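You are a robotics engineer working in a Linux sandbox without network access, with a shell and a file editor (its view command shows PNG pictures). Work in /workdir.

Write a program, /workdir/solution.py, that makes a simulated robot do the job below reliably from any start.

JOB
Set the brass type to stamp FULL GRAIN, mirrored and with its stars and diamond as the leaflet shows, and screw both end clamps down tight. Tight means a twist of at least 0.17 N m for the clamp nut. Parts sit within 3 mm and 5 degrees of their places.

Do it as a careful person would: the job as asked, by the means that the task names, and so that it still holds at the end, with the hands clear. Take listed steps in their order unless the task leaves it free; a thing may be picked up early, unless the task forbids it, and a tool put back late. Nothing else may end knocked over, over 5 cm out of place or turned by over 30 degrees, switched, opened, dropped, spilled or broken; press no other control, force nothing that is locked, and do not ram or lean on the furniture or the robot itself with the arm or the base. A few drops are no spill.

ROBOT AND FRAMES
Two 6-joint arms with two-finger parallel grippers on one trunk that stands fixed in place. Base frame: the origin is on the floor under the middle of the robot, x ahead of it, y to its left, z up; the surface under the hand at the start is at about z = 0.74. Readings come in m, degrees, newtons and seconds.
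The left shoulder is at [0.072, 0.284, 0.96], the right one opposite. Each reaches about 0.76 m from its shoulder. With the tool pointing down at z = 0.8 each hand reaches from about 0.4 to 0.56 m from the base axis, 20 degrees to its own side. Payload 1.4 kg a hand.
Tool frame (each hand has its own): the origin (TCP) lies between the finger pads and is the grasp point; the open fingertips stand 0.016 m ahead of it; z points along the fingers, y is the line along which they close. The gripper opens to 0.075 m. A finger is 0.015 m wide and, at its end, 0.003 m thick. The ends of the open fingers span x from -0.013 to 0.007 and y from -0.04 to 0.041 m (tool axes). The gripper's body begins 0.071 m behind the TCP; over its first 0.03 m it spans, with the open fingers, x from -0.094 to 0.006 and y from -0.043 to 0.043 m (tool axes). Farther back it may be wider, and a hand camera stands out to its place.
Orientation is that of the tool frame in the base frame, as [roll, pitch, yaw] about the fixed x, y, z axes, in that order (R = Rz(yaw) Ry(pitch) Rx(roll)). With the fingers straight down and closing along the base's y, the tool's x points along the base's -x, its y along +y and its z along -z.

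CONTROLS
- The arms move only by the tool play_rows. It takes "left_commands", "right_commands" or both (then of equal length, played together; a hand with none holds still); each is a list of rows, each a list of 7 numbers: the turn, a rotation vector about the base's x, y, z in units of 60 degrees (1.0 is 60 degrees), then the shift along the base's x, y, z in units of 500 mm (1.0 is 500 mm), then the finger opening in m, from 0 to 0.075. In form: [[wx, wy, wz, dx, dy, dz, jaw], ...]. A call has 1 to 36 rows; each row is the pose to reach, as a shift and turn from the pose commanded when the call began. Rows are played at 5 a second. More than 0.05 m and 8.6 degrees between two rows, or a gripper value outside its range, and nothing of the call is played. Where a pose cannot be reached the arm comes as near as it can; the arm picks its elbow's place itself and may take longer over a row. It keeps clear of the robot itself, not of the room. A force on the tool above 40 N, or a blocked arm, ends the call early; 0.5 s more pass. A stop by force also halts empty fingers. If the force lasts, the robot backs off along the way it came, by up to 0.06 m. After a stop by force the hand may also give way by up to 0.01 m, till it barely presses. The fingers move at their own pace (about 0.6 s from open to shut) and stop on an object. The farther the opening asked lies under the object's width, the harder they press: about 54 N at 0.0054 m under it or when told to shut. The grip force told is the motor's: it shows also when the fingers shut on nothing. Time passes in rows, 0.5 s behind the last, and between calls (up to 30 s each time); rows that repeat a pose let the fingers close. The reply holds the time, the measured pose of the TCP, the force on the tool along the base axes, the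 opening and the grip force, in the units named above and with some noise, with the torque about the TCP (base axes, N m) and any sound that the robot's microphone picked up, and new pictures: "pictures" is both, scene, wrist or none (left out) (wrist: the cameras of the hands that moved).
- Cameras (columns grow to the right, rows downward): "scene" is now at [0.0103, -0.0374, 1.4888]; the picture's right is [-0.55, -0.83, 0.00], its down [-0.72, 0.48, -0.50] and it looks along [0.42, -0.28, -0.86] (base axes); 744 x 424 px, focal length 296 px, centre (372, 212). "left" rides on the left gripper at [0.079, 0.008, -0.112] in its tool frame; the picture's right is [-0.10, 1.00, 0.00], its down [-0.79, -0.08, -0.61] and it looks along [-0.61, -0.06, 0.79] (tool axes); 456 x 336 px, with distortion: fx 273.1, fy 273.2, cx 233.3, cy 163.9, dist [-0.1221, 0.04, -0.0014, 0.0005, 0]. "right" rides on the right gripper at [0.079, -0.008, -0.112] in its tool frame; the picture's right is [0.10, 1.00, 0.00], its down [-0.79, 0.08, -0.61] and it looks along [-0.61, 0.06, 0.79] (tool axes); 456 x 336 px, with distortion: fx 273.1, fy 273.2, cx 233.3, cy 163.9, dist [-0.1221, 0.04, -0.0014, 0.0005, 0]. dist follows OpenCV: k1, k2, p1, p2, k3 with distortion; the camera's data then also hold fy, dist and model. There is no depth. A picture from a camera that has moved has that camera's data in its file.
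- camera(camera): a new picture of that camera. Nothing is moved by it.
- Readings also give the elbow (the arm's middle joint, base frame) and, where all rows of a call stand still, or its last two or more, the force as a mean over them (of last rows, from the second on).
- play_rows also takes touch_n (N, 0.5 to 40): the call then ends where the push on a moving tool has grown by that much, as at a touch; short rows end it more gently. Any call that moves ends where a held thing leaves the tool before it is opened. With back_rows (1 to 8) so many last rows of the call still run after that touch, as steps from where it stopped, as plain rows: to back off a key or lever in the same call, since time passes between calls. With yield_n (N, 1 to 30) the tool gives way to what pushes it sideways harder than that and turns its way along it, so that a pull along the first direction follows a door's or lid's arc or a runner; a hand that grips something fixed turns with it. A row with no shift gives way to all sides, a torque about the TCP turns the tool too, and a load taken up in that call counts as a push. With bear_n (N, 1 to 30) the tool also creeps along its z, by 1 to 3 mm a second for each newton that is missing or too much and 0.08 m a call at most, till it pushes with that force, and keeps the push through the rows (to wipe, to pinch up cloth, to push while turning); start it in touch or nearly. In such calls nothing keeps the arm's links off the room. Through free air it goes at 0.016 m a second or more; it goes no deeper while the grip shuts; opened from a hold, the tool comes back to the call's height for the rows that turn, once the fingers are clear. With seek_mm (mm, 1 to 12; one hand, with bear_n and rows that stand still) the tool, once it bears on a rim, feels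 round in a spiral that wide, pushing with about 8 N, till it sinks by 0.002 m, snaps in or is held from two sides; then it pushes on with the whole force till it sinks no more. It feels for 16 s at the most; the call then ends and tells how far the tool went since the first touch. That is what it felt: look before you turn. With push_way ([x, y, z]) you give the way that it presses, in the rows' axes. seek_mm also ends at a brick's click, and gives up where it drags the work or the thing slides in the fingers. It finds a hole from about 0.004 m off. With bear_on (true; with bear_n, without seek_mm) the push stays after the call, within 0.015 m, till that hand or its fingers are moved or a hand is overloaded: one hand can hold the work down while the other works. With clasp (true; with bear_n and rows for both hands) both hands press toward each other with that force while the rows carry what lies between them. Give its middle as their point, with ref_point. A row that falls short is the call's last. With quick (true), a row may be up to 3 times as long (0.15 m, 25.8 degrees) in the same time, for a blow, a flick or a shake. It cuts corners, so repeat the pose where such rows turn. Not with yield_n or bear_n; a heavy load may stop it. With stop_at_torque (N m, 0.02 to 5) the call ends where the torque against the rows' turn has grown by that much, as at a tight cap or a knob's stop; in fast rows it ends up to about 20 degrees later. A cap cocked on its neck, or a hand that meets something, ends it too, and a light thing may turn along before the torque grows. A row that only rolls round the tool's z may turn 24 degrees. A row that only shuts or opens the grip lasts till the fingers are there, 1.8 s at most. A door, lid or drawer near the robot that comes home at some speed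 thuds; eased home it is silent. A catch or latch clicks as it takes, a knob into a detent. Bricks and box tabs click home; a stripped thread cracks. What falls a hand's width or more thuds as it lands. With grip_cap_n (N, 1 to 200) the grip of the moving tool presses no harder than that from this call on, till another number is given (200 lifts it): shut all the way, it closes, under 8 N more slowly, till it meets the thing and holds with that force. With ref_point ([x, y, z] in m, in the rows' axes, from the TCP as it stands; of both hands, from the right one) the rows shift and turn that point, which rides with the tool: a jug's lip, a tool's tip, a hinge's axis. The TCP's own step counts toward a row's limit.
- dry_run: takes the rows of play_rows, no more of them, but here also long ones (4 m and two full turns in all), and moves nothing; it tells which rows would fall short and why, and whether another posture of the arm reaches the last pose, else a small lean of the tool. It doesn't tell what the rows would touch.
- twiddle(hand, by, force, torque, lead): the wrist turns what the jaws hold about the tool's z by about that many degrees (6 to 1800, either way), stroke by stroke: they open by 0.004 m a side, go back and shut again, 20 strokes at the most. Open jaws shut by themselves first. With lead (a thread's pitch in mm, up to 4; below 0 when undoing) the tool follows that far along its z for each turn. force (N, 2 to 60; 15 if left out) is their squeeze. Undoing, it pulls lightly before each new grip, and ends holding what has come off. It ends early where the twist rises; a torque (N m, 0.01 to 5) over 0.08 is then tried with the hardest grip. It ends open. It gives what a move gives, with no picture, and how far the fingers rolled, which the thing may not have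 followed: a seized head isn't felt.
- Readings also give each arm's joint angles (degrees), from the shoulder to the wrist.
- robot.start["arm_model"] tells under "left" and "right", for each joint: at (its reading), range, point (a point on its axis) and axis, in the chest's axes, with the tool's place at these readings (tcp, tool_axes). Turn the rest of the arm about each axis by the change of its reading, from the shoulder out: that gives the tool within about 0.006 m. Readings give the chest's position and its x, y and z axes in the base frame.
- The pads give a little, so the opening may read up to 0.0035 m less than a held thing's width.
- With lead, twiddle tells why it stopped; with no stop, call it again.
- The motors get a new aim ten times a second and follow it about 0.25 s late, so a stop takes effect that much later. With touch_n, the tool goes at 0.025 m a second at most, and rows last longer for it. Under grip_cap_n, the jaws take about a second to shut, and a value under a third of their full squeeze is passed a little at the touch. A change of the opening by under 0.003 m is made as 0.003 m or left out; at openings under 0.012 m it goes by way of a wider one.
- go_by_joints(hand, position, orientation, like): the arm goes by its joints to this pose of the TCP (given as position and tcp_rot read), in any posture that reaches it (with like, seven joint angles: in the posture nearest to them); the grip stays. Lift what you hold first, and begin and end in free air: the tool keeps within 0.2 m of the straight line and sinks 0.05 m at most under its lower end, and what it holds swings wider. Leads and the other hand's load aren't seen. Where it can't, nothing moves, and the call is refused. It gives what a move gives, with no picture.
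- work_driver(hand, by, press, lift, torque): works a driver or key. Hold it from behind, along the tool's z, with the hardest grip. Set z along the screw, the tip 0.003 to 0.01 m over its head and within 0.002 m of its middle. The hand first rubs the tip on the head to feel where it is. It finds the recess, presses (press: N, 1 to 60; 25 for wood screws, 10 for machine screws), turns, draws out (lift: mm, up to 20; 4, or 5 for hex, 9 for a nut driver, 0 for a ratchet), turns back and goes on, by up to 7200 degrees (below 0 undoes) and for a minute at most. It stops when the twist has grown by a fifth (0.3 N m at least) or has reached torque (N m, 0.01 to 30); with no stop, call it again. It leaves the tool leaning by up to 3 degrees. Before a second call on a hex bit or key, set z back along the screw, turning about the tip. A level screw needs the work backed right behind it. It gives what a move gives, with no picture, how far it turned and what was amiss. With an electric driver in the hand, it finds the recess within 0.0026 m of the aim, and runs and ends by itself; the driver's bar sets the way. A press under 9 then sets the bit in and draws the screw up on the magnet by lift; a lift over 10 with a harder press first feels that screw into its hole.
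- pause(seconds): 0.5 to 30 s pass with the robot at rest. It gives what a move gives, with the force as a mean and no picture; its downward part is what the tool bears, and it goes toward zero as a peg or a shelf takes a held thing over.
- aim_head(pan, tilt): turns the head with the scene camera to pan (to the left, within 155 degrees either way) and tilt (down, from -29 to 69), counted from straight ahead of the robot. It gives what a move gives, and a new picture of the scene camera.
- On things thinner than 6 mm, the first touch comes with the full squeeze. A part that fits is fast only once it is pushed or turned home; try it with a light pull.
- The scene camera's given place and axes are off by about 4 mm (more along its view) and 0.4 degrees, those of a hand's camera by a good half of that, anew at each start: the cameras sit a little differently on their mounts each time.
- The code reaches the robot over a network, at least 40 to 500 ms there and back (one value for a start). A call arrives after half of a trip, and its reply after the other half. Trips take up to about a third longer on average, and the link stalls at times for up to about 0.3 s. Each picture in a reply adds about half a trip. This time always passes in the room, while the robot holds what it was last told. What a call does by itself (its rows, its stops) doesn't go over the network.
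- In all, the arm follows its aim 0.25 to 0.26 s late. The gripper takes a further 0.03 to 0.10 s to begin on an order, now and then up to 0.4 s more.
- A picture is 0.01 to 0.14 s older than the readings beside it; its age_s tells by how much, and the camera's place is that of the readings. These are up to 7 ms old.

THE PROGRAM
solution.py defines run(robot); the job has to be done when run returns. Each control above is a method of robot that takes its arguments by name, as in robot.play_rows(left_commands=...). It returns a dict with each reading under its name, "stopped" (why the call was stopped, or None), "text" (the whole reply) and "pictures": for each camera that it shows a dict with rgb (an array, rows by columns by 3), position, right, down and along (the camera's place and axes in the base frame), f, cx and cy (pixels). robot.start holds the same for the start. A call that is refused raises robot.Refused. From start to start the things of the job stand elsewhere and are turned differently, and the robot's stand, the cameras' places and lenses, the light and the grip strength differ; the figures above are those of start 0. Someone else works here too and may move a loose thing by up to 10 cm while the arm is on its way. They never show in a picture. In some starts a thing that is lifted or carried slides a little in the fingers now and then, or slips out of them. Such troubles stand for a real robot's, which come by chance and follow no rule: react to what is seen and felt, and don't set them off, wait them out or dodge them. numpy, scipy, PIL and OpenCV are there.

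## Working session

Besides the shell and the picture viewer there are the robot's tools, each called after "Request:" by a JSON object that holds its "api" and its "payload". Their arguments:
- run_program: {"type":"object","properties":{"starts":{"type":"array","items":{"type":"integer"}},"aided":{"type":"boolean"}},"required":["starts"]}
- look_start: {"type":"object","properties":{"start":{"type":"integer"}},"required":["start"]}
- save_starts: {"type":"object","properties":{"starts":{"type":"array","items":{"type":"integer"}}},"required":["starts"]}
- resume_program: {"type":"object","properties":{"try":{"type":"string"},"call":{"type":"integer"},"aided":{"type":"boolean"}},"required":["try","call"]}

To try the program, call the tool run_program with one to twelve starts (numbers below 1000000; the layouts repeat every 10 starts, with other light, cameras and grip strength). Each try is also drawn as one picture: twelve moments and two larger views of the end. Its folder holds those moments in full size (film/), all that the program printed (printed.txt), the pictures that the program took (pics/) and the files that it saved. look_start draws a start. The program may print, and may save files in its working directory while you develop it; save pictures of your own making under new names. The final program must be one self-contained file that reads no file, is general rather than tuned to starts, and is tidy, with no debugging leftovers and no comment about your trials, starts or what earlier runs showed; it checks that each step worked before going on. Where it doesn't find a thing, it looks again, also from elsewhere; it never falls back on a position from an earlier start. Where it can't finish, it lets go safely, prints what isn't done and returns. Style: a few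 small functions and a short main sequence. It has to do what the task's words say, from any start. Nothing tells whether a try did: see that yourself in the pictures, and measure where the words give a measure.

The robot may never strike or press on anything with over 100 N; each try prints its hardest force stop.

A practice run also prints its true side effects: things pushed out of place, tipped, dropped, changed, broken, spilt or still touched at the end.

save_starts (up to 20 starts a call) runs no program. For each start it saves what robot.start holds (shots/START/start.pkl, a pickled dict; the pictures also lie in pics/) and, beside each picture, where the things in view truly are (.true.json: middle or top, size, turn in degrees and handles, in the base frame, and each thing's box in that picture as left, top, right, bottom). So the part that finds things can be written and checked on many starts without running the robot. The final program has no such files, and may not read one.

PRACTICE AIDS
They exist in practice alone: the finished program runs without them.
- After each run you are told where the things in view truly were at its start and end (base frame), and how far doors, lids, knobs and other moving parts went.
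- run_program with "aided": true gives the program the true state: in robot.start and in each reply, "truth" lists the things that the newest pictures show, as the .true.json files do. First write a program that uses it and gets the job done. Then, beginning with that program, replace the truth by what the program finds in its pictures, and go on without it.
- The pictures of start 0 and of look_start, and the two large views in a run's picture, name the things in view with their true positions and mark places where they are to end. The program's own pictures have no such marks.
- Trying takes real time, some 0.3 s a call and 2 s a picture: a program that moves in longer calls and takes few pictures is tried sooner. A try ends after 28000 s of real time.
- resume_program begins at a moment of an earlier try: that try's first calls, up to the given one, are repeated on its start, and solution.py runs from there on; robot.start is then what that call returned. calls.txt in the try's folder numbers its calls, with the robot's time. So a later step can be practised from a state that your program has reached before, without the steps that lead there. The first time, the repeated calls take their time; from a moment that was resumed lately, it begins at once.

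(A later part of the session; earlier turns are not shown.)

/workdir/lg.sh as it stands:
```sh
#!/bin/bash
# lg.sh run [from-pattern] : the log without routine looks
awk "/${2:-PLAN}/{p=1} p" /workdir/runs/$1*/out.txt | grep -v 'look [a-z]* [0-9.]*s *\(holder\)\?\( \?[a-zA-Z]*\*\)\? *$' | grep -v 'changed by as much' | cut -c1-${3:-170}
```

```bash
cd /workdir; cat src/g_move.py src/h_plan.py
```

```text
# ---------------------------------------------------------------- moving

class Arm(ArmModel):
    """Moves one arm; all poses are true poses of its tool."""

    def __init__(self, robot, bench, side):
        super().__init__(bench.belief, side)
        self.robot, self.bench, self.reply, self.jaw, self.held = robot, bench, robot.start, 75, None
        self.home = shift(230, 400 * np.sign(self.root[1, 3]), 990) @ spin(2, 30 * np.sign(self.root[1, 3])) @ DOWN
        self.parked = self.calibrated = False

    @property
    def reading(self):
        return read_pose(self.reply, self.side)

    @property
    def tool(self):
        return self.truth(self.reading)(self.belief.x)

    @property
    def opening(self):
        return self.reply[self.side + '_opening'] * 1000

    @property
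    def twist(self):
        return self.reply[self.side + '_ft_torque'][2]

    def note(self, reply):
        """Takes in the reply to a move, and tells why it was stopped, if it was."""
        before, self.reply, self.parked = self.reading, reply, False
        moved = between(before, self.reading)
        self.belief.forget(self.slack_slots, np.exp(-(norm(moved[:3]) + 3 * norm(moved[3:])) / 30), SLACK)
        return reply['stopped']

    def play(self, readings, **options):
        """Goes through these readings, with more of them where they lie too far apart for a row."""
        way = []
        for last, this in zip([self.reading, *readings], readings):
            change = between(last, this)
            rows = int(max(norm(change[:3]) / 48, norm(change[3:]) / 8.4)) + 1
            way += [nudged(last, change * (k + 1) / rows) for k in range(rows)]
        changes = [between(self.reading, reading) for reading in way[:36]]
        rows = [np.r_[change[3:] / 60, change[:3] / 500, self.jaw / 1000].tolist() for change in changes]
        stopped = self.note(self.robot.play_rows(**{self.side + '_commands': rows}, **options))
        return self.play(way[36:], **options) if way[36:] and not stopped else stopped

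    def line(self, tool, step=30.0, **options):
        change = between(self.reading, self.reading_for(tool))
        rows = int(max(norm(change[:3]) / step, norm(change[3:]) / 6)) + 1
        return self.play([nudged(self.reading, change * (k + 1) / rows) for k in range(rows)], **options)

    def settle(self, tool, within=1.2, tries=5):
        """Goes straight to a pose, and ends with a fading shiver that frees the joints from their friction."""
        for _ in range(tries):
            change = between(self.reading, self.reading_for(tool))
            if norm(change[:3]) < within and norm(change[3:]) < within:
                break
            change *= max(.65, 1 - 1.3 / (norm(change) + .1))  # The joints tend to overshoot.
            rows = int(max(norm(change[:3]) / 8, norm(change[3:]) / 4)) + 3
            way = [nudged(self.reading, change * (1 - np.cos(np.pi * (k + 1) / rows)) / 2) for k in range(rows)]
            shiver = np.outer(np.linspace(1, 0, 11) * (-1) ** np.arange(11), (.12, .6, -.6, .75, .75, .75))
            if self.play([*way, *chain(self.root, joints(self.root, way[-1]) + shiver)[-1]]):
                raise Trouble('the hand was stopped')

    def bear(self, force, rows, **options):
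        """Sinks till the hand bears down with this force."""
        way = unit(between(self.reading, self.reading_for(shift(z=-10) @ self.tool))[:3])
        if self.play([self.reading] * rows, bear_n=force, push_way=way.tolist(), **options) and not options:
            raise Trouble('the hand was stopped')

    def follow(self, tools, **options):
        return self.play([self.reading_for(tool) for tool in tools], **options)

    def nearest(self, tools):
        return np.argmax((tools[:, :3, :3] * self.tool[:3, :3]).sum((1, 2)))

    def grip(self, jaw, **options):
        self.jaw = min(jaw, 75)
        self.play([self.reading] * 2, **options)

    def outline(self):
        """Points all over the hand and what it holds."""
        points = hand_points(self.opening, max(self.opening, self.jaw))
        return np.vstack([points, apply(self.held.at(), self.held.shape.corners)]) if self.held else points

    def route(self, tool):
        """The readings along the lowest clear way, by the joints, from over the hand to over a pose; None if there is none."""
        reliefs, points = (Relief(self.bench.things, margin, 34) for margin in (20, 9, 2)), self.outline()
        for relief, via, height in itertools.product(reliefs, ([], [self.home]), range(0, 250, 10)):
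            ends = [shift(z=max(0, TABLE_Z + height - end[2, 3])) @ end for end in (self.tool, tool)]
            corners = self.angles(np.array([ends[0], *via, ends[1]]))
            way = np.vstack([np.linspace(a, b, int(abs(b - a).max() / 2) + 2) for a, b in zip(corners, corners[1:])])
            readings = chain(self.root, way)[-1]
            if leeway(corners).min() > -8 and all(relief.room(self.truth(one)(self.belief.x), points) > 12 for one in readings):
                return readings

    def travel(self, tool):
        """Goes up, over and down."""
        readings = self.route(tool)
        if readings is None:
            raise Trouble('there is no clear way')
        rise = between(self.reading, readings[0])
        lift = [nudged(self.reading, rise * k / 6) for k in range(7)]
        if (norm(rise[:3]) > 5 and self.play(spaced(lift)) or self.play(spaced([self.reading, *readings]))
                or norm(between(self.tool, tool)[:3]) > 5 and self.line(tool)):
            raise Trouble('the hand was stopped on its way')

    def park(self):
        if not self.parked:
            self.travel(self.home)
            self.parked = True

    def look(self):
        view = self.view(self.robot.camera(camera=self.side)['pictures'][self.side], self.reading, self.opening)
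        self.bench.observe(view)
        return view

    def measure_mount(self, picture):
        """Learns where the camera sits from the outline of the fingers."""
        view = self.view(picture, self.reading, self.opening)
        tips = Thing(self.belief, 'fingers', np.eye(4), [0] * 6, fingers(self.opening))
        view.balance(np.mgrid[10:440:10, 10:230:10].T.reshape(-1, 2) * 1.0)
        view.free[60:200, 4:-4], view.free[200:], tips.arm = 1, 0, self
        return locate(view, tips, [], .4)

    def vantages(self, point, distances, sides, rows):
        """Merits and poses, best first, from which the camera has a clear view of a point."""
        tilts, yaws, distance, side, row = np.array(list(itertools.product(
            range(-24, 37, 12), range(0, 360, 15), distances, sides, rows))).T
        aims = apply(self.nominal_mount, unit(np.c_[side, row, np.ones(len(row))]) * distance[:, None])
        tools = spin(2, yaws) @ spin(1, -tilts) @ DOWN
        tools[:, :3, 3] = point - np.einsum('nij,nj->ni', tools[:, :3, :3], aims)
        q, sights = self.angles(tools), (tools @ self.nominal_mount)[:, :3, 3] - point
        merit = (np.minimum(leeway(q), 15) / 2 + 20 * np.minimum(273 * sights[:, 2] / distance ** 2, 1.25) - 6 * abs(side)
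                 + 10 * row - abs(q - joints(self.root, self.reading)).max(1) / 25)
        order = np.argsort(-merit)
        order = order[leeway(q[order]) > 3]
        bodies = [(thing.shape, shift(*-point) @ thing.at()) for thing in self.bench.things if thing.shape.radius > 50]
        order = order[cast(bodies, sights[order])[0] > 1][:600]
        order = order[Relief(self.bench.things, 25, 34).room(tools[order], hand_points(75, 75)) > 16]
        return [(merit[k], tools[k]) for k in order]


def spaced(readings):
    """Leaves out the readings that aren't needed to keep the rows short enough."""
    kept = readings[:1]
    for this, following in zip(readings[1:], readings[2:]):
        change = between(kept[-1], following)
        if norm(change[:3]) > 42 or norm(change[3:]) > 7.5:
            kept.append(this)
    return kept[1:] + readings[-1:]

# ---------------------------------------------------------------- planning grasps

Grasp = namedtuple('Grasp', 'merit arm hold width')  # The hold is the pose of the tool in the frame of the part.
JAW_ROOM = 11  # How much wider than a part the fingers open round it.
YAWS, PITCHES = box(range(0, 360, 15), range(0, 360, 4), [0]).T[:2]  # All the ways to turn the hand to a part.
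TURNS = spin(2, YAWS) @ spin(1, PITCHES) @ DOWN


@functools.cache
def holds(name, way):
    """The holds with the hand turned one way, how well the pads cover the part in each, and its width between them."""
    shape = SHAPES[name]
    frame = shift(*shape.solids[0].mean(0)) @ spin(2, YAWS[way])
    width = round(np.ptp(apply(inv(frame), shape.solids[0])[:, 1]))
    turn, face = spin(1, PITCHES[way]) @ DOWN, box(np.arange(-12.5, 13), [0], np.arange(-14.5, 15))
    offsets, cover = box(np.arange(-14, 22.), [0], np.arange(-22, 6, 1.5)), []
    for side in 1, -1:
        touched = face[shape.distance(apply(frame, face + (0, side * (width / 2 - 1.2), 0))) < 0]
        x, _, z = np.moveaxis(apply(inv(turn), touched) - offsets[:, None], -1, 0)
        area = ((x < PAD_FRONT - .5) & (z < TIP - .5) & (z > -11) & (x > PAD_BACK + .5 + .92 * (z - TIP))).sum(1)
        cover.append(area / np.clip(.45 * len(touched), 1, 80))
    if name == 'nut' and PITCHES[way] == 0:
        cover.append(2 * (offsets[:, 0] == 0))
    tools = np.tile(frame @ turn, (len(offsets), 1, 1))
    tools[:, :3, 3] = apply(frame @ turn, offsets)
    tips = apply(tools, box((PAD_BACK, PAD_FRONT), (-width / 2 - 4, width / 2 + 4), [TIP]))
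    cover = np.min(cover, 0) * (shape.distance(tips.reshape(-1, 3)).reshape(-1, 4).min(1) > 2.5)
    return tools[cover > .4], cover[cover > .4], width


def turn_in_jaws(shape, grasp, opening):
    """The least turn about its middle that makes a part as narrow as the jaws are now; None if none does."""
    middle = shift(*shape.solids[0].mean(0))
    for angle in sorted(range(-75, 76, 3), key=abs):
        turn = middle @ spin(2, angle) @ inv(middle)
        if -1 < np.ptp(apply(inv(grasp.hold) @ turn, shape.solids[0])[:, 1]) - opening < (3 if angle == 0 else 1.6):
            return turn


class Station:
    """A pose at which a part is taken or put, and how well each way to hold it works there."""

    def __init__(self, arms, name, place, reliefs, allowed=True):
        self.name, self.place, self.reliefs, self.known = name, place, reliefs, {}
        tools = place @ shift(*SHAPES[name].solids[0].mean(0)) @ TURNS @ shift(z=-11)
        usable = (tools[:, 2, 2] < -.58) & (abs(tools[:, 2, 1]) < .1) & allowed
        self.ease = np.full((len(arms), len(TURNS)), -99.0)
        for ease, arm in zip(self.ease, arms):
            least = np.minimum(*(leeway(arm.angles(shift(z=up) @ tools[usable])) for up in (0, 50)))
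            ease[usable] = np.where(least > 0, np.minimum(least / 20, .6) - tools[usable, 2, 2] - 1.6 - .1 * arm.parked, -99)

    def room(self, way):
        """What it costs each hold of this way that the hand comes close to things."""
        if way not in self.known:
            tools, _, width = holds(self.name, way)
            tools, points = self.place @ tools, hand_points(width - 1, width + JAW_ROOM)
            cost = np.full(len(tools), -99.0)
            free = np.flatnonzero(self.reliefs[0].room(tools, points[::7]) > 2.5)
            free = free[self.reliefs[0].room(tools[free], points) > 2.5]
            cost[free] = -.3 * (self.reliefs[1].room(tools[free], points) < 3.5)
            self.known[way] = cost
        return self.known[way]


def best_grasp(arms, one, other, least=-2.0):
    """The best grasp that works at two stations, if it has more than the least merit."""
    bounds = np.minimum(one.ease, other.ease) + 1.1 - .5 * (YAWS % 90 > 0) * (one.name != 'nut')
    found = None
    for k, way in zip(*np.unravel_index(np.argsort(-bounds, None), bounds.shape)):
        if bounds[k, way] < least + .02:
            break
        tools, cover, width = holds(one.name, way)
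        merit = bounds[k, way] - 1.1 + np.minimum(cover, .9 + np.minimum(cover, 2) / 10)
        for station in one, other:
            if merit.max(initial=-99) > least:
                merit = merit + station.room(way)
        if merit.max(initial=-99) > least:
            least = merit.max()
            found = Grasp(least, arms[k], tools[merit.argmax()], width)
    return found


def free_spots(bench, others):
    """Spots of the table with room round them, those in front of the holder first."""
    spots = box(range(-200, 301, 25), range(-200, 126, 25), [0])
    spots = apply(bench.holder.at(), spots[np.argsort(norm(spots - (30, -110, 0), axis=1))])
    relief, chosen = Relief(others, 40), []
    for x, y, _ in spots:
        if relief.room(shift(x, y, TABLE_Z), np.zeros((1, 3))) == 0 and all(norm(spot - (x, y)) > 60 for spot in chosen):
            chosen.append(np.array([x, y]))
    return chosen[:8]


NUT_JAW, SWEEP_STEP = 33, 8


def longest_sweep(bench, arm, nut):
    """The holds along the longest clockwise turn that the hand can make round a nut from where it is."""
    sweep = shift(z=28) @ spin(2, heading(inv(nut.at()) @ arm.tool) + 180 - SWEEP_STEP * np.arange(-30, 31)) @ DOWN
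    tools = nut.at() @ shift(z=BASE_TOP + FOOT - THREAD_TOP) @ sweep
    relief = Relief([thing for thing in bench.things if thing is not nut], 1)
    good = (leeway(arm.angles(tools)) > 3) & (relief.room(tools, hand_points(24, NUT_JAW)) > 0)
    good[28:33] = True
    return sweep[31 - np.argmin(np.r_[good[30::-1], 0]):30 + np.argmin(np.r_[good[30:], 0])]


def spare_place(bench, arm):
    """A free place on the table where this arm can put what it holds."""
    places = [shift(*spot, TABLE_Z) @ spin(2, yaw) for spot in free_spots(bench, bench.things) for yaw in range(0, 360, 30)]
    ease = leeway(arm.angles(np.array(places) @ inv(arm.held.at())))
    return places[np.argmax(np.minimum(ease, 15))]


def plan(bench, arms, part, goals):
    """The grasp with which to move a part next, and where to: to one of its goals or, for a new grasp, to a free spot."""
    others = [thing for thing in bench.things if thing is not part]
    loose, close = ([Relief(others, margin) for margin in margins] for margins in ((2.5, 6), (.6, 2)))
    here = Station(arms, part.name, part.at(), loose)
    square = (PITCHES == 0) if part.name == 'nut' else (YAWS % 180 == 0)
    ends = [Station(arms, part.name, goal, close, square) for goal in goals]
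    least, choice = -2, None
    for end in ends:
        if grasp := best_grasp(arms, here, end, least):
            least, choice = grasp.merit, (grasp, end.place, True)
    least += .35
    for spot in free_spots(bench, others):
        for yaw in range(0, PERIOD[part.name], 15):
            stage = Station(arms, part.name, shift(*spot, TABLE_Z) @ spin(2, yaw), loose)
            first = best_grasp(arms, here, stage, least)
            for second in filter(None, (first and best_grasp(arms, end, stage, least) for end in ends)):
                if min(first.merit, second.merit) > least:
                    least, choice = min(first.merit, second.merit) + .05, (first, stage.place, False)
        if least > .7:
            break
    if not choice:
        raise Trouble(f'no hand can move the {part.name} to its place')
    return choice
```

```bash
cd /workdir; cat src/i_job.py src/z_dev.py; ls runs; nproc; free -g
```

```text
# ---------------------------------------------------------------- the job

LOOSE, SNUG = (1.8, 1.3, 3.5, 1.2, 1.2, 1.2), (1, 1, 2.5, 1, 1, 1)  # How well to aim before lowering a part.
TIGHT = .28  # In N m: the twist asked for, the wrist's own friction and a margin.


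class Job:
    def __init__(self, robot):
        self.robot, self.bench, self.placed = robot, Bench(), []
        self.arms = [Arm(robot, self.bench, side) for side in ('right', 'left')]

    def use(self, arm):
        for other in self.arms:
            if other is not arm:
                other.park()
        return arm

    def prepare(self):
        for arm in self.arms:
            arm.measure_mount(self.robot.start['pictures'][arm.side])
        self.survey()
        for arm in self.arms[::-1]:
            self.calibrate(arm)

    def calibrate(self, arm):
        """Looks at the whole holder from postures that differ as much as they can, till three looks agree."""
        holder, postures, agreed = self.bench.holder, [], 0
        for distance in 310, 270, 240, 330, 290, 250, 310, 270, 240:
            tools = np.array([tool for _, tool in arm.vantages((holder.at() @ shift(z=WALL_TOP))[:3, 3], [distance], [0], (-.2, -.3))])
            if not len(tools):
                continue
            corners = apply(inv(tools @ arm.nominal_mount) @ holder.at(), holder.shape.at[::10])
            side, row = abs(corners[..., 0]) / corners[..., 2], corners[..., 1] / corners[..., 2]
            framed = ((side < .75) & (row > -.52) & (row < np.where(side < .2, .2, -.05))).mean(1)
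            q = arm.angles(tools)
            k = np.argmax(300 * framed + np.min([norm(q - old, axis=1) for old in postures] + [100 - np.arange(len(q))], 0))
            postures.append(q[k])
            self.use(arm).travel(tools[k])
            arm.look()
            agreed = agreed + 1 if holder.seen else 0
            if agreed == 3:
                arm.calibrated = True
                return
            if not agreed:
                arm.forget()

    def inspect(self, spot):
        """Looks at a spot with the camera that gets the best view of it, if one can."""
        options = [(merit - 3 * arm.parked, arm, tool) for arm in self.arms if arm.calibrated
                   for merit, tool in arm.vantages(spot, (170, 210, 260), (-.35, 0, .35), (-.25, -.4))[:3]]
        for _, arm, tool in sorted(options, key=lambda option: -option[0]):
            if arm.route(tool) is not None:
                self.use(arm).travel(tool)
                return arm.look()

    def survey(self):
        for arm in self.arms:
            arm.park()
        self.bench.overview(self.robot.camera(camera='scene')['pictures']['scene'])

    def search(self, names):
        """Looks at patches that nothing explains, and then all over the table, till these parts are known."""
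        bench, aimed = self.bench, []
        for more in self.survey, bench.doubt_everything, None:
            while any(len(bench.named(name)) < names.count(name) for name in names):
                fresh = [spot for spot in bench.hints if all(norm(spot - old) > 12 for old in aimed)]
                if not fresh:
                    break
                aimed.append(fresh[0])
                self.inspect(fresh[0])
            else:
                return
            if more:
                more()
        raise Trouble('not all parts are to be found')

    def pick(self, part, grasp):
        """Takes a part, and tells by how much the jaws have turned it."""
        arm, name, expected = self.use(grasp.arm), part.name, part.at()
        arm.jaw = grasp.width + JAW_ROOM
        arm.travel(shift(z=50) @ expected @ grasp.hold)
        for height, within in (26, 2.5), (0, 1.5), (0, 1.5):
            part.loosen([.5, .5, 0, 0, 0, .5])
            arm.look()
            if not part.seen and height > 0:
                self.bench.lose(part)
            if part not in self.bench.named(name) or norm(between(expected, part.at())) > 10:
                raise Trouble(f'the {name} is not where it was')
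            arm.settle(shift(z=height) @ part.at() @ grasp.hold, within)
        miss = between(inv(grasp.hold), inv(arm.tool) @ part.at())
        arm.grip(0)
        turn = turn_in_jaws(part.shape, grasp, arm.opening)
        log('grip error', miss, 'opening', arm.opening, grasp.width, turn is not None and round(heading(turn)))
        if turn is None:
            self.bench.lose(part)
            raise Trouble(f'the fingers missed the {name}')
        skew = 8 if name != 'nut' and 5 < heading(grasp.hold @ spin(2, 90)) % 90 < 85 else .5
        part.put(nudged(inv(grasp.hold), miss * (1, 0, 1, 0, 1, 0)) @ turn, [.6, .4, .6, skew, .5, skew], arm)
        arm.held, before = part, part.at()
        arm.line(shift(z=25) @ arm.tool, 10)
        arm.look()
        log('in hand', part.seen, between(before, part.at()))
        return turn

    def release(self, arm, sigma, base=None, place=None):
        part = arm.held
        arm.grip(arm.opening + JAW_ROOM)
        part.put(place, sigma, base=base)
        arm.held = None
        arm.line(shift(z=30) @ arm.tool, 8)
        arm.look()

    def set_down(self, arm, place):
        part = arm.held
        arm.travel(shift(z=30) @ place @ inv(part.at()))
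        arm.look()
        arm.line(shift(z=8) @ place @ inv(part.at()), 8)
        arm.bear(3, 10)
        log('set down', between(place, arm.tool @ part.at()))
        self.release(arm, [3, 3, .1, .05, .05, 2 * (part.name != 'nut')], place=place)

    def offset(self, arm, goal):
        return between(goal, inv(self.bench.holder.at()) @ arm.tool @ arm.held.at())

    def tool_for(self, arm, goal):
        return self.bench.holder.at() @ goal @ inv(arm.held.at())

    def align(self, arm, goal, within=LOOSE):
        """Brings the held part to a pose in the holder's frame, by sight."""
        for _ in range(7):
            arm.look()
            error = self.offset(arm, goal)
            log('align', error)
            if (abs(error) < within).all():
                return
            arm.settle(self.tool_for(arm, goal), .3, 1)

    def lower(self, arm, goal, height, entry, within=LOOSE):
        """Lowers the held part from a height over its goal till it bears; again if it stays on the entry."""
        aim = shift(z=height) @ goal
        for _ in range(4):
            self.align(arm, aim, within)
            arm.bear(3, 10 + int(height / 3))
            log('down', self.offset(arm, goal), arm.reply[arm.side + '_contact_force'])
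            if self.offset(arm, goal)[2] < entry:
                return
            arm.look()
            aim = shift(*-.7 * self.offset(arm, goal)[:2]) @ aim
            arm.line(self.tool_for(arm, shift(z=height - self.offset(arm, goal)[2]) @ inv(self.bench.holder.at()) @ arm.tool @ arm.held.at()), 5)
        raise Trouble(f'the {arm.held.name} does not go down into its place')

    def hover(self, arm, goal):
        arm.travel(self.tool_for(arm, shift(z=12) @ goal))
        arm.held.loosen([.3, .1, .3, .1, .3, .1])
        arm.look()
        arm.settle(self.tool_for(arm, shift(z=2) @ goal), tries=1)

    def seat_type(self, arm, goal):
        part, holder, beside = arm.held, self.bench.holder, shift(-5.5) @ goal
        self.hover(arm, shift(z=29) @ beside)
        self.lower(arm, beside, 29, 4)
        floor = arm.tool[2, 3]
        for _ in range(8):
            error, lift = self.offset(arm, goal), np.clip(floor + 1 - arm.tool[2, 3], -1, 2)
            log('slide', error, arm.reply[arm.side + '_contact_force'])
            if error[0] > -.3:
                break
            arm.line(shift(*holder.at()[:3, 0] * (.4 - .7 * error[0]) + (0, 0, lift)) @ arm.tool, .8)
        for other in self.bench.things:
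            if other.base:
                other.loosen([1, 0, 0, 0, 0, 0])
        self.release(arm, [1.5, .3, .2, .5, .5, 1], holder, goal)
        log('placed', part.seen, between(goal, inv(holder.at()) @ part.at()))

    def seat_clamp(self, arm, goal):
        """Pushes the row together with the clamp, lowers that over its stud and lets it slide home."""
        part, holder, height = arm.held, self.bench.holder, STUD_TOP - BASE_TOP - SLIDE + 6
        self.hover(arm, shift(z=height) @ goal @ shift(7))
        self.align(arm, shift(z=height) @ goal @ shift(7))
        self.lower(arm, goal, height, height - 9, SNUG)
        self.release(arm, [.3, .3, 1, 3, 1, 1], holder, shift(z=-SLIDE) @ goal)
        log('placed', part.seen, between(shift(z=-SLIDE) @ goal, inv(holder.at()) @ part.at()))

    def screw_nut(self, arm, goal):
        nut, holder, start = arm.held, self.bench.holder, shift(z=THREAD_TOP - BASE_TOP - FOOT) @ goal
        self.hover(arm, shift(z=15) @ start)
        self.lower(arm, start, 15, 5, SNUG)
        nut.put(start, [.2, .2, .5, .1, .1, 0], base=holder)
        arm.held = None
        arm.grip(NUT_JAW)
        sweep = longest_sweep(self.bench, arm, nut)
        log('sweep', len(sweep))
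        while (inv(holder.at()) @ nut.at())[2, 3] > goal[2, 3] - 3:
            tight = self.stroke(arm, nut, sweep)
            arm.grip(NUT_JAW, grip_cap_n=200)
            if tight:
                log('TIGHT at', (inv(holder.at()) @ nut.at())[2, 3])
                arm.line(shift(z=30) @ arm.tool, 8)
                arm.look()
                return
        raise Trouble('the nut does not get tight')

    def stroke(self, arm, nut, sweep):
        """Rolls the open hand back, takes the nut and turns it. Tells whether it is tight."""
        arm.follow(nut.at() @ sweep[arm.nearest(nut.at() @ sweep)::-2])
        arm.look()
        arm.settle(nut.at() @ sweep[0], 1.5, 3)
        e0 = between(nut.at() @ sweep[0], arm.tool)
        arm.grip(0, grip_cap_n=20)
        if abs(arm.opening - 24) > 2:
            raise Trouble('the fingers missed the nut')
        stopped = arm.follow(nut.at() @ sweep, stop_at_torque=.2)
        done = arm.nearest(nut.at() @ sweep)
        log('stroke', e0[:3], between(nut.at() @ sweep[done], arm.tool), 'z', round((inv(self.bench.holder.at()) @ nut.at())[2, 3], 1), done, arm.twist, bool(stopped))
        nut.guess = shift(z=-done * SWEEP_STEP / 360) @ nut.guess
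        if stopped:
            arm.grip(0, grip_cap_n=200)
            twists = [0]
            for _ in range(min(3 * (len(sweep) - done), 15)):
                arm.play([arm.reading @ spin(2, SWEEP_STEP / 3)] * 4)
                twists.append(arm.twist)
                if min(twists[-2:]) > TIGHT or len(twists) > 4 and max(twists) < .1:
                    break
            log('twists', twists)
            return min(twists[-2:]) > TIGHT

    def recover(self):
        """Gets both hands empty and clear of the table."""
        for arm in self.arms:
            part = arm.held
            if part and arm.opening > 4:
                arm.line(shift(z=30) @ arm.tool, 8)
                arm.look()
                self.set_down(arm, spare_place(self.bench, arm))
            elif not arm.parked:
                if part:
                    self.bench.lose(part)
                arm.held = None
                arm.grip(arm.opening + JAW_ROOM)
                arm.line(shift(z=30) @ arm.tool, 8)
                arm.look()

    def attempt(self, name, goal, fasten):
        for _ in range(8):
            try:
                return fasten(self, *self.fetch(name, goal))
            except Trouble as trouble:
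                log('TROUBLE', trouble)
                self.recover()
        raise Trouble(f'the {name} could not be put in its place')

    def fetch(self, name, goal):
        """Gets a part into a hand, held so that it can go to its goal."""
        holder = self.bench.holder
        for _ in range(4):
            self.search(PARTS)
            part = [part for part in self.bench.named(name) if not part.base][0]
            goals = [holder.at() @ goal @ spin(2, turn) for turn in range(0, 360, PERIOD[name])]
            grasp, place, final = plan(self.bench, self.arms, part, goals)
            log('PLAN', name, grasp.arm.side, f'merit {grasp.merit:.2f} width {grasp.width}', 'tilt', round(np.degrees(np.arccos(-grasp.hold[2, 2]))), grasp.hold[:3, 3], 'final' if final else six(inv(holder.at()) @ place))
            if final:
                goal = inv(holder.at()) @ place
            turn = self.pick(part, grasp)
            if final:
                return grasp.arm, goal
            self.set_down(grasp.arm, place @ turn)
        raise Trouble(f'the {name} cannot be held the right way')


def steps():
    """The parts in their order, with their places in the holder's frame and what to do there."""
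    edge = sum(TYPES[name][0] for name in TEXT) / 2
    for name in TEXT:
        yield name, shift(edge - TYPES[name][0] / 2, 0, FLOOR), Job.seat_type
        edge -= TYPES[name][0]
    for end in 0, 180:
        yield 'clamp', spin(2, end) @ shift(STUD - HOLE, 0, BASE_TOP + SLIDE), Job.seat_clamp
    for end in 0, 180:
        yield 'nut', spin(2, end) @ shift(STUD, 0, BASE_TOP + FOOT), Job.screw_nut


def run(robot):
    job = Job(robot)
    if not restore(job):
        job.prepare()
        job.search(PARTS)
    for name, goal, fasten in list(steps())[len(job.placed):]:
        checkpoint(job)
        job.attempt(name, goal, fasten)
        job.placed.append(name)
    job.survey()
    log('FINISHED')

# ================================================================ development harness
import pickle, time, traceback, os, sys
np.set_printoptions(precision=2, suppress=True, linewidth=200)
DEV = dict(truth={}, n=0, calls=0, log=None, last=None, out='.', pics=True)
def log(*a):
    DEV['log'].write(f"[{DEV['calls']}] " + ' '.join(map(str, a)) + '\n'); DEV['log'].flush()
def tname(n):
    return {'end clamp': 'clamp', 'clamp nut': 'nut', 'star type': 'star', 'diamond type': 'diamond'}.get(n, n[7].upper() if n.startswith('letter') else n)
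def truth_pose(t):
    return shift(t['centre'][0] * 1000, t['centre'][1] * 1000, t['foot_top_z'][0] * 1000) @ spin(2, t['yaw'])
class Recorder:
    def __init__(s, robot, old=()):
        s.robot, s.calls, s.old, s.Refused = robot, [], list(old), getattr(robot, 'Refused', RuntimeError)
        s.start = s.old.pop(0)[2] if s.old else robot.start
        s.calls.append(('start', {}, dict(s.start)))
    def __getattr__(s, name):
        def f(**k):
            DEV['calls'] += 1
            if s.old:
                n, k0, r = s.old.pop(0)
                if n != name: raise SystemExit(f'replay mismatch {n} {name} at {DEV["calls"]}')
            elif s.robot is None: raise SystemExit('end of replay')
            else: r = dict(getattr(s.robot, name)(**k))
            s.calls.append((name, k, r))
            if r.get('truth'): DEV['last'] = r['truth']
            if r.get('stopped'): log('  STOPPED', name, r['stopped'])
            return r
        return f
def overlay(view, things, s=2):
    im = np.clip(view.colour * .6, 0, 1)[:250, :, ::-1] ** (1 / 2.2)
    im = cv2.resize((im * 255).astype(np.uint8), None, fx=s, fy=s, interpolation=cv2.INTER_CUBIC)
    for t in things:
        if t.arm not in (None, view.arm) or t.name in ('chest', 'surroundings'): continue
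        P = view.relative(t, t.belief.x)
        for u in edges(view, t.shape, P, view.bodies(things, t))[0]:
            cv2.circle(im, tuple(((u + .5) * s - .5).round().astype(int)), 0, (0, 255, 0) if t.seen else (0, 0, 255), -1)
        m = apply(P, t.shape.middle)
        if m[2] > 30 and t.shape.radius < 40: cv2.putText(im, t.name, tuple(np.int32(view.pixels(m[None])[0] * s + (14, -14))), 0, .5, (255, 0, 0) if t.seen else (0, 0, 255), 1)
    cv2.putText(im, str(DEV['calls']), (4, 16), 0, .6, (0, 0, 255), 2)
    return im
def versus(thing, truths):
    if thing.name not in PARTS: return ''
    P = thing.arm.tool @ thing.at() if thing.arm else thing.at()
    mid = apply(P, np.array([0, 0, {'nut': 11, 'clamp': 17}.get(thing.name, 11.5)]))
    c = [(norm(d), d, t) for t in truths or () if tname(t['name']) == thing.name for d in [mid - np.multiply(t['centre'], 1000)]]
    if not c: return ''
    _, d, t = min(c, key=lambda c: c[0]); p = PERIOD[thing.name]
    return f"({d[0]:.1f},{d[1]:.1f},{d[2]:.1f},y{(heading(P) - t['yaw'] + p / 2) % p - p / 2:.0f},t{np.degrees(np.arccos(min(1, P[2, 2]))):.0f}/{t['tilt']})"
_observe = Bench.observe
def observe(self, view):
    t0, old = time.process_time(), list(self.things)
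    _observe(self, view)
    log('look', view.arm.side, f'{time.process_time() - t0:.1f}s', ' '.join(('+' if t not in old else '') + t.name + ('*' if t.arm else '') + ('' if t.seen else '?') + versus(t, DEV['last']) for t in self.things if t.seen is not None and (t.seen is False or t not in old or t.arm or t.name == 'holder' or DEV.get('all'))),
        *['-' + t.name for t in old if t not in self.things])
    if DEV['pics']: cv2.imwrite(f"{DEV['out']}/o{DEV['calls']:04d}.jpg", overlay(view, self.things))
Bench.observe = observe
def report(job):
    H = job.bench.holder.at()
    for t in job.bench.things: log(t.name, six(inv(H) @ t.at()))
    for a in job.arms: log(a.side, a.belief.x[a.slots])
RESUME = None
def checkpoint(job):
    B = job.bench
    things = [dict(vars(t), belief=None, shape=None, arm=t.arm and t.arm.side, base=bool(t.base)) for t in B.things]
    arms = [{k: v for k, v in vars(a).items() if k not in ('belief', 'robot', 'bench', 'reply', 'held')} for a in job.arms]
    pickle.dump((B.belief.x, B.belief.cov, B.hints, things, arms, job.placed, DEV['calls']), open(f"{DEV['out']}/ck{len(job.placed)}.pkl", 'wb'))
    log('CHECKPOINT', len(job.placed))
def restore(job):
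    if not RESUME: return False
    B = job.bench
    B.belief.x, B.belief.cov, B.hints, things, arms, job.placed, DEV['calls'] = pickle.load(open(f'/workdir/runs/{RESUME[0]}/ck{RESUME[1]}.pkl', 'rb'))
    B.things = []
    for d in things:
        t = Thing.__new__(Thing); vars(t).update(d); t.belief, t.shape = B.belief, SHAPES[t.name]; B.things.append(t)
    B.holder = B.named('holder')[0]
    for t in B.things: t.base = B.holder if t.base else None
    for a, d in zip(job.arms, arms): vars(a).update(d)
    return True
_run = run
def run(robot, old=()):
    DEV['log'] = open(DEV['out'] + '/out.txt', 'w')
    rec = Recorder(robot, old)
    try: _run(rec)
    except Exception: log(traceback.format_exc()[-700:]); print(traceback.format_exc()[-100:])
    finally:
        if robot is not None: pickle.dump(rec.calls, open('calls.pkl', 'wb'))
002_start1
003_start5
004_start5
005_start12
005_start27
005_start5
007_start5
008_start0
008_start1
008_start2
008_start3
008_start4
008_start5
008_start6
008_start7
008_start8
008_start9
009_start5
010_start5
011_start0
011_start1
011_start3
011_start4
011_start7
011_start8
012_start0
012_start3
013_start3
013_start4
013_start6
014_start1
015_start1
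016_start1
017_start1
018_start1
019_start1
020_start1
021_start1
022_start1
023_start1
024_start1
025_start5
026_start5
027_start5
028_start5
029_start5
030_start5
031_start0
031_start1
031_start2
2
               total        used        free      shared  buff/cache   available
Mem:               3           0           3           0           0           3
Swap:              0           0           0
```

View /workdir/start0/pics/000_scene.png

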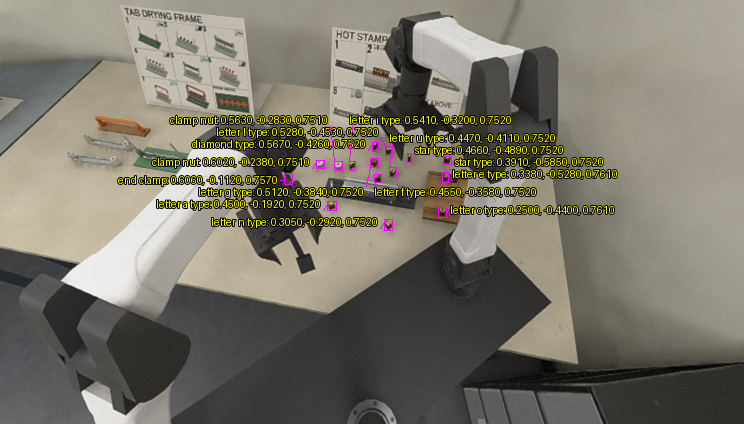

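```bash
cd /workdir; ./lg.sh 031_start2 PLAN 150 | head -90
```

```text
[45] PLAN star right merit 0.93 width 20 tilt 0 [ 1.    0.   28.15] final
[48] look right 0.2s holder board?
[55] grip error [ 0.49  0.18  0.95  0.   -0.03  0.22] opening 19.0 20 0
[57] look right 0.2s holder star*(4.9,0.8,1.1,y-0,t0/0)
[57] in hand True [-0.25 -0.05 -0.25 -0.05  0.39 -0.02]
[60] look right 0.4s holder star*(6.2,0.3,0.6,y0,t0/1)
[62] look right 0.4s holder star*(6.7,0.5,0.3,y0,t0/1)
[62] align [-0.59  0.    3.84 -0.22  0.09  0.35]
[64] look right 0.4s holder star*(7.0,-0.4,1.1,y-0,t0/1)
[64] align [ 0.38 -0.68 -0.38 -0.16  0.18 -0.  ]
[65] down [ 0.59 -0.19  3.56 -0.08  0.24  0.07] [-1.2, -1.3, 0.2]
[65] slide [-4.91 -0.19  3.56 -0.08  0.24  0.07] [-1.2, -1.3, 0.2]
[66] slide [-1.49  0.46  1.52  0.02  0.24 -0.12] [3.4, 1.4, -0.7]
[67] slide [-0.01  0.14  3.07  0.03  0.25 -0.11] [2.7, 2.0, -1.1]
[70] placed True [-2.33  0.11  0.08 -0.03 -0.09  0.1 ]
[70] CHECKPOINT 1
[70] PLAN F left merit 0.91 width 20 tilt 24 [-1.33  0.   21.01] [   0.   -100.     -0.08    0.02   -0.1   -44.92]
[79] grip error [ 0.53  0.61  1.06 -0.17 -0.14 -0.16] opening 19.0 20 0
[81] look left 0.5s holder F*(6.2,2.0,0.6,y0,t0/0)
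[81] in hand True [ 0.29  0.02 -0.7   0.04 -0.13 -0.18]
[85] look left 0.4s holder F*(7.4,1.3,1.5,y0,t0/1)
[87] set down [-1.55 -2.23  0.86 -0.28  0.19 -0.49]
[90] PLAN F right merit 0.66 width 20 tilt 0 [-6.    0.   28.15] final
[100] grip error [-1.12 -0.57  0.4   0.27 -0.12  0.24] opening 18.700000000000003 20 0
[102] look right 0.5s holder F*(7.0,2.0,-0.1,y-0,t0/0)
[102] in hand True [ 0.67 -0.18  0.73  0.27  0.1  -0.1 ]
[105] look right 0.5s holder F*(6.8,2.4,-0.8,y-0,t1/0)
[107] look right 0.5s holder F*(7.2,2.1,-0.8,y0,t0/0)
[107] align [-0.81  1.2   2.59 -0.04  0.06  0.24]
[108] down [ 0.78  0.19  3.77 -0.3  -0.08  0.27] [1.0, 1.2, -0.3]
[108] slide [-4.72  0.19  3.77 -0.3  -0.08  0.27] [1.0, 1.2, -0.3]
[109] slide [-1.6   0.12  1.71 -0.4  -0.08  0.08] [5.3, 3.4, -1.2]
[110] slide [-0.41  0.49  3.03 -0.4  -0.08 -0.02] [2.7, 1.9, -1.1]
[111] slide [ 0.27  0.37  4.55 -0.4  -0.08 -0.02] [2.9, 2.3, -1.8]
[114] placed True [-0.32 -0.22  0.02  0.24 -0.09 -0.02]
[114] CHECKPOINT 2
[114] PLAN U right merit 0.48 width 20 tilt 36 [-1.24  0.   27.67] [   0.   -100.     -0.24   -0.02   -0.07   89.97]
[128] grip error [-0.48  0.73 -0.02 -0.17 -0.13 -0.03] opening 19.0 20 0
[130] look right 0.5s U*(7.1,2.1,0.7,y-0,t0/0)
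[130] in hand True [ 0.31 -0.03 -0.53 -0.04 -0.13  0.04]
[134] look right 0.4s holder U*(5.2,1.8,0.5,y0,t0/0)
[136] set down [ 4.41 -1.49  0.25 -0.02 -0.59 -0.64]
[139] PLAN U right merit 1.10 width 20 tilt 0 [ 3.    0.   20.65] [   0.   -100.     -0.15    0.07    0.02 -150.04]
[152] grip error [ 0.38 -0.66  0.39  0.21  0.11  0.05] opening 19.0 20 0
[154] look right 0.4s holder U*(5.9,2.2,-0.3,y-1,t0/0)
[154] in hand True [ 0.56 -0.1   0.33  0.    0.23 -0.07]
[158] look right 0.3s holder U*(6.0,2.3,-0.2,y-0,t0/0)
[160] set down [ 0.42 -0.03 -0.86 -0.07  0.05  0.08]
[163] PLAN U right merit 1.01 width 20 tilt 4 [-2.77  0.   28.39] final
[174] grip error [ 0.06 -0.22  0.06  0.03 -0.04  0.24] opening 19.0 20 0
[176] look right 0.3s holder U*(5.8,2.7,0.0,y1,t1/1)
[176] in hand True [ 0.1  -0.17  0.11  0.28  0.06 -0.08]
[179] look right 0.4s holder U*(5.9,1.6,0.3,y1,t0/0)
[181] look right 0.4s holder U*(5.6,1.5,-0.3,y0,t0/0)
[181] align [ 0.36  1.61  2.16 -0.19  0.04  0.32]
[183] look right 0.5s holder U*(6.2,2.3,-0.2,y0,t0/0)
[183] align [ 0.53  0.33  1.18 -0.03 -0.03  0.21]
[184] down [ 0.28 -0.56  4.52 -0.09 -0.05  0.3 ] [1.2, 0.6, -0.4]
[185] look right 0.5s holder U*(5.5,1.8,-0.1,y0,t0/0)
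[187] look right 0.4s holder U*(5.7,2.0,-0.6,y0,t1/1)
[187] align [ 2.68 -1.64 -5.21 -0.48 -0.29  0.23]
[189] look right 0.4s holder U*(6.0,2.0,-0.4,y-0,t0/0)
[189] align [-0.42 -0.19  2.98  0.19  0.19 -0.06]
[190] down [-1.22  0.59  8.78  0.21  0.26 -0.  ] [-0.9, -0.2, 0.1]
[191] look right 0.5s holder U*(6.4,1.3,-0.3,y-0,t0/0)
[193] look right 0.4s holder U*(6.1,1.3,0.0,y-0,t0/0)
[193] align [-0.69 -0.69 -5.64  0.03  0.08 -0.02]
[195] look right 0.5s holder U*(6.1,1.1,-0.7,y0,t0/0)
[195] align [-1.58  0.28  0.62  0.17  0.33  0.06]
[196] down [-1.05 -0.2   6.46  0.29  0.32  0.05] [-0.7, 0.3, 0.0]
[197] look right 0.5s holder U*(6.1,1.1,-0.5,y0,t1/0)
[199] look right 0.5s holder U*(6.2,1.2,0.5,y0,t0/0)
[199] align [-1.5  -0.47 -5.2   0.15  0.31  0.13]
[201] look right 0.5s holder U*(6.1,1.4,-0.2,y-0,t0/0)
[201] align [-1.69  1.47  3.13  0.21  0.17 -0.05]
[203] look right 0.5s holder U*(6.4,1.4,-0.0,y0,t0/1)
[203] align [ 0.37 -0.24 -0.73 -0.12 -0.1   0.01]
[204] down [ 1.78  0.1   4.61 -0.01 -0.1   0.  ] [0.1, -0.2, 0.6]
[205] look right 0.4s holder U*(5.8,1.7,-0.2,y0,t0/1)
[206] TROUBLE the U does not go down into its place
[208] look right 0.4s holder U*(5.9,1.1,-0.1,y-0,t0/1)
[211] look right 0.3s holder U*(5.7,2.3,-0.0,y-0,t0/1)
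[213] set down [-0.42 -0.1   0.05  0.03 -0.13 -0.16]
[216] PLAN U right merit 1.01 width 20 tilt 4 [-2.77  0.   28.39] final
[225] grip error [-0.2  -0.41  1.44  0.03  0.01 -0.02] opening 18.700000000000003 20 0
[227] look right 0.3s holder U*(5.3,2.5,-0.3,y-0,t1/0)
[227] in hand True [-0.06 -0.07  0.25  0.21  0.11 -0.07]
[230] look right 0.4s holder U*(6.0,1.8,-0.5,y1,t0/0)
[232] look right 0.4s holder U*(6.2,2.2,-0.9,y0,t0/0)
[232] align [-0.31  0.39  3.35 -0.1   0.03  0.16]
```

```bash
cd /workdir; ./lg.sh 031_start0 PLAN 190 | head -60; ls runs/031_start0 | head -30; cat t23.py
```

```text
[47] PLAN star right merit 1.03 width 20 tilt 0 [ 0.   -0.   28.15] final
[49] look right 0.3s board?
[51] look right 0.8s board? +star(14.1,0.5,-0.5,y-1,t0/0) -star
[51] TROUBLE the star is not where it was
[54] PLAN star right merit 1.03 width 20 tilt 0 [-1.    0.   28.15] final
[62] grip error [-0.58 -0.37  0.99  0.11 -0.1  -0.3 ] opening 18.9 20 0
[64] look right 0.3s holder star*(15.0,2.6,1.1,y0,t0/0)
[64] in hand True [ 0.21 -0.08 -0.23  0.2   0.24  0.01]
[67] look right 0.4s holder star*(13.2,2.2,0.4,y-0,t0/0)
[69] look right 0.4s holder star*(13.5,1.5,0.4,y0,t0/1)
[69] align [0.14 0.16 3.94 0.2  0.35 0.05]
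[71] look right 0.3s holder star*(13.1,1.6,-0.4,y0,t0/0)
[71] align [-1.1   1.2   1.12  0.17  0.19 -0.03]
[72] down [-0.64  0.93  7.7  -0.08  0.1  -0.05] [0.2, -0.3, 0.7]
[73] look right 0.5s holder star*?(13.8,1.7,0.2,y0,t0/0)
[75] look right 0.5s holder star*(13.0,1.6,-0.3,y0,t0/0)
[75] align [-0.84  0.98 -3.81  0.02  0.11 -0.08]
[77] look right 0.4s holder star*(12.8,1.9,-0.1,y-1,t0/1)
[77] align [-0.99  0.64  0.32  0.07  0.21  0.09]
[78] down [-0.28 -0.03  7.04  0.02  0.32  0.12] [0.2, 0.8, 1.3]
[79] look right 0.4s holder star*?(12.9,1.9,-0.3,y0,t0/0)
[81] look right 0.4s holder star*(12.8,1.7,-0.3,y0,t0/1)
[81] align [-1.04  0.87 -2.91  0.08  0.26  0.02]
[82] down [-0.16 -0.39  5.12  0.06  0.37  0.11] [0.0, -0.6, 1.4]
[83] look right 0.5s holder star*?(13.6,1.8,0.0,y0,t0/0)
[85] look right 0.4s holder star*(13.6,1.6,0.3,y0,t0/1)
[85] align [-0.94  0.79 -3.29  0.13  0.31 -0.03]
[86] down [-0.59  0.39  4.91  0.1   0.43 -0.03] [-0.2, 0.6, 0.5]
[87] look right 0.5s holder star*?(13.1,1.6,-0.2,y0,t1/1)
[88] TROUBLE the star does not go down into its place
[90] look right 0.5s holder star*(13.3,1.2,0.0,y0,t1/1)
[93] look right 0.3s holder star*(13.0,3.8,0.8,y-0,t1/1)
[95] set down [0.31 0.35 0.53 0.13 0.26 0.05]
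[98] PLAN star right merit 1.03 width 20 tilt 0 [-1.    0.   28.15] final
[108] grip error [ 0.83 -0.69  0.72  0.22 -0.08 -0.11] opening 18.9 20 0
[110] look right 0.3s holder star*(13.3,3.5,0.0,y0,t0/0)
[110] in hand True [ 0.02 -0.13 -0.1   0.3   0.35  0.08]
[112]   STOPPED play_rows stopped in row 8 (right hand): the held thing left the tool; the commanded pose is now the measured one
[112] TROUBLE the hand was stopped on its way
[176] look right 0.7s board?
[178] look right 0.7s board?
[222] look right 1.0s holder board?
[226] look right 0.9s holder board?
[232] look right 1.0s holder?
[277] look right 0.6s board?
[287] look right 0.5s board?
[301] look right 0.4s board?
[305] look right 0.5s board?
[390] look right 1.3s holder +L(-168.3,171.7,-0.5,y-30,t0/0)
[408] TROUBLE not all parts are to be found
[415] look right 1.0s holder L?(-168.3,171.8,-0.5,y-30,t0/0)
[417] look right 1.4s holder L?(-168.3,171.7,-0.5,y-30,t0/0)
[419] look right 1.0s holder L?(-168.3,171.8,-0.5,y-30,t0/0)
[421] look right 1.8s holder L?(-168.3,171.8,-0.5,y-30,t0/0)
[474] look right 1.3s holder L?(-168.4,171.8,-0.5,y-30,t0/0)
[496] look right 1.0s holder L?(-168.3,171.6,-0.5,y-30,t0/0) +I(-191.8,43.5,-0.5,y-36,t0/0)
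[500] look right 0.3s holder L?(-168.3,171.6,-0.5,y-30,t0/0)
[504] look right 1.3s holder L?(-168.3,171.6,-0.5,y-30,t0/0) I?(-191.7,43.6,-0.5,y-36,t0/0)
[512] look right 1.0s holder L?(-168.3,171.6,-0.5,y-30,t0/0) I?(-191.7,43.6,-0.5,y-36,t0/0)
[516] look right 0.2s holder L?(-168.3,171.6,-0.5,y-30,t0/0)
calls.pkl
calls.txt
ck0.pkl
film
film.png
o0005.jpg
o0007.jpg
o0009.jpg
o0012.jpg
o0014.jpg
o0016.jpg
o0019.jpg
o0021.jpg
o0023.jpg
o0025.jpg
o0027.jpg
o0029.jpg
o0031.jpg
o0033.jpg
o0035.jpg
o0037.jpg
o0039.jpg
o0041.jpg
o0045.jpg
o0047.jpg
o0049.jpg
o0051.jpg
o0054.jpg
o0056.jpg
o0058.jpg
import pickle,sys,types,numpy as np
m=types.ModuleType('S'); sys.modules['S']=m; exec(compile(open('/workdir/solution.py').read(),'/workdir/solution.py','exec'),m.__dict__)
calls=pickle.load(open(f'/workdir/runs/{sys.argv[1]}/calls.pkl','rb'))
a,b=int(sys.argv[2]),int(sys.argv[3]); side=sys.argv[4] if len(sys.argv)>4 else 'right'
for i in range(a,b):
    n,k,r=calls[i]
    if side+'_position' not in r: continue
    j=i-1
    while side+'_position' not in calls[j][2]: j-=1
    d=m.between(m.read_pose(calls[j][2],side),m.read_pose(r,side))
    rows=k.get(side+'_commands')
    c=np.r_[np.array(rows[-1][3:6])*500,np.array(rows[-1][:3])*60] if rows else None
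    print(i,n,len(rows or []),'cmd',c,'got',d,'dq',np.subtract(r[side+'_joint angles'],calls[j][2][side+'_joint angles'])[[0,1,3,4,5,6]], r[side+'_contact_force'])
```

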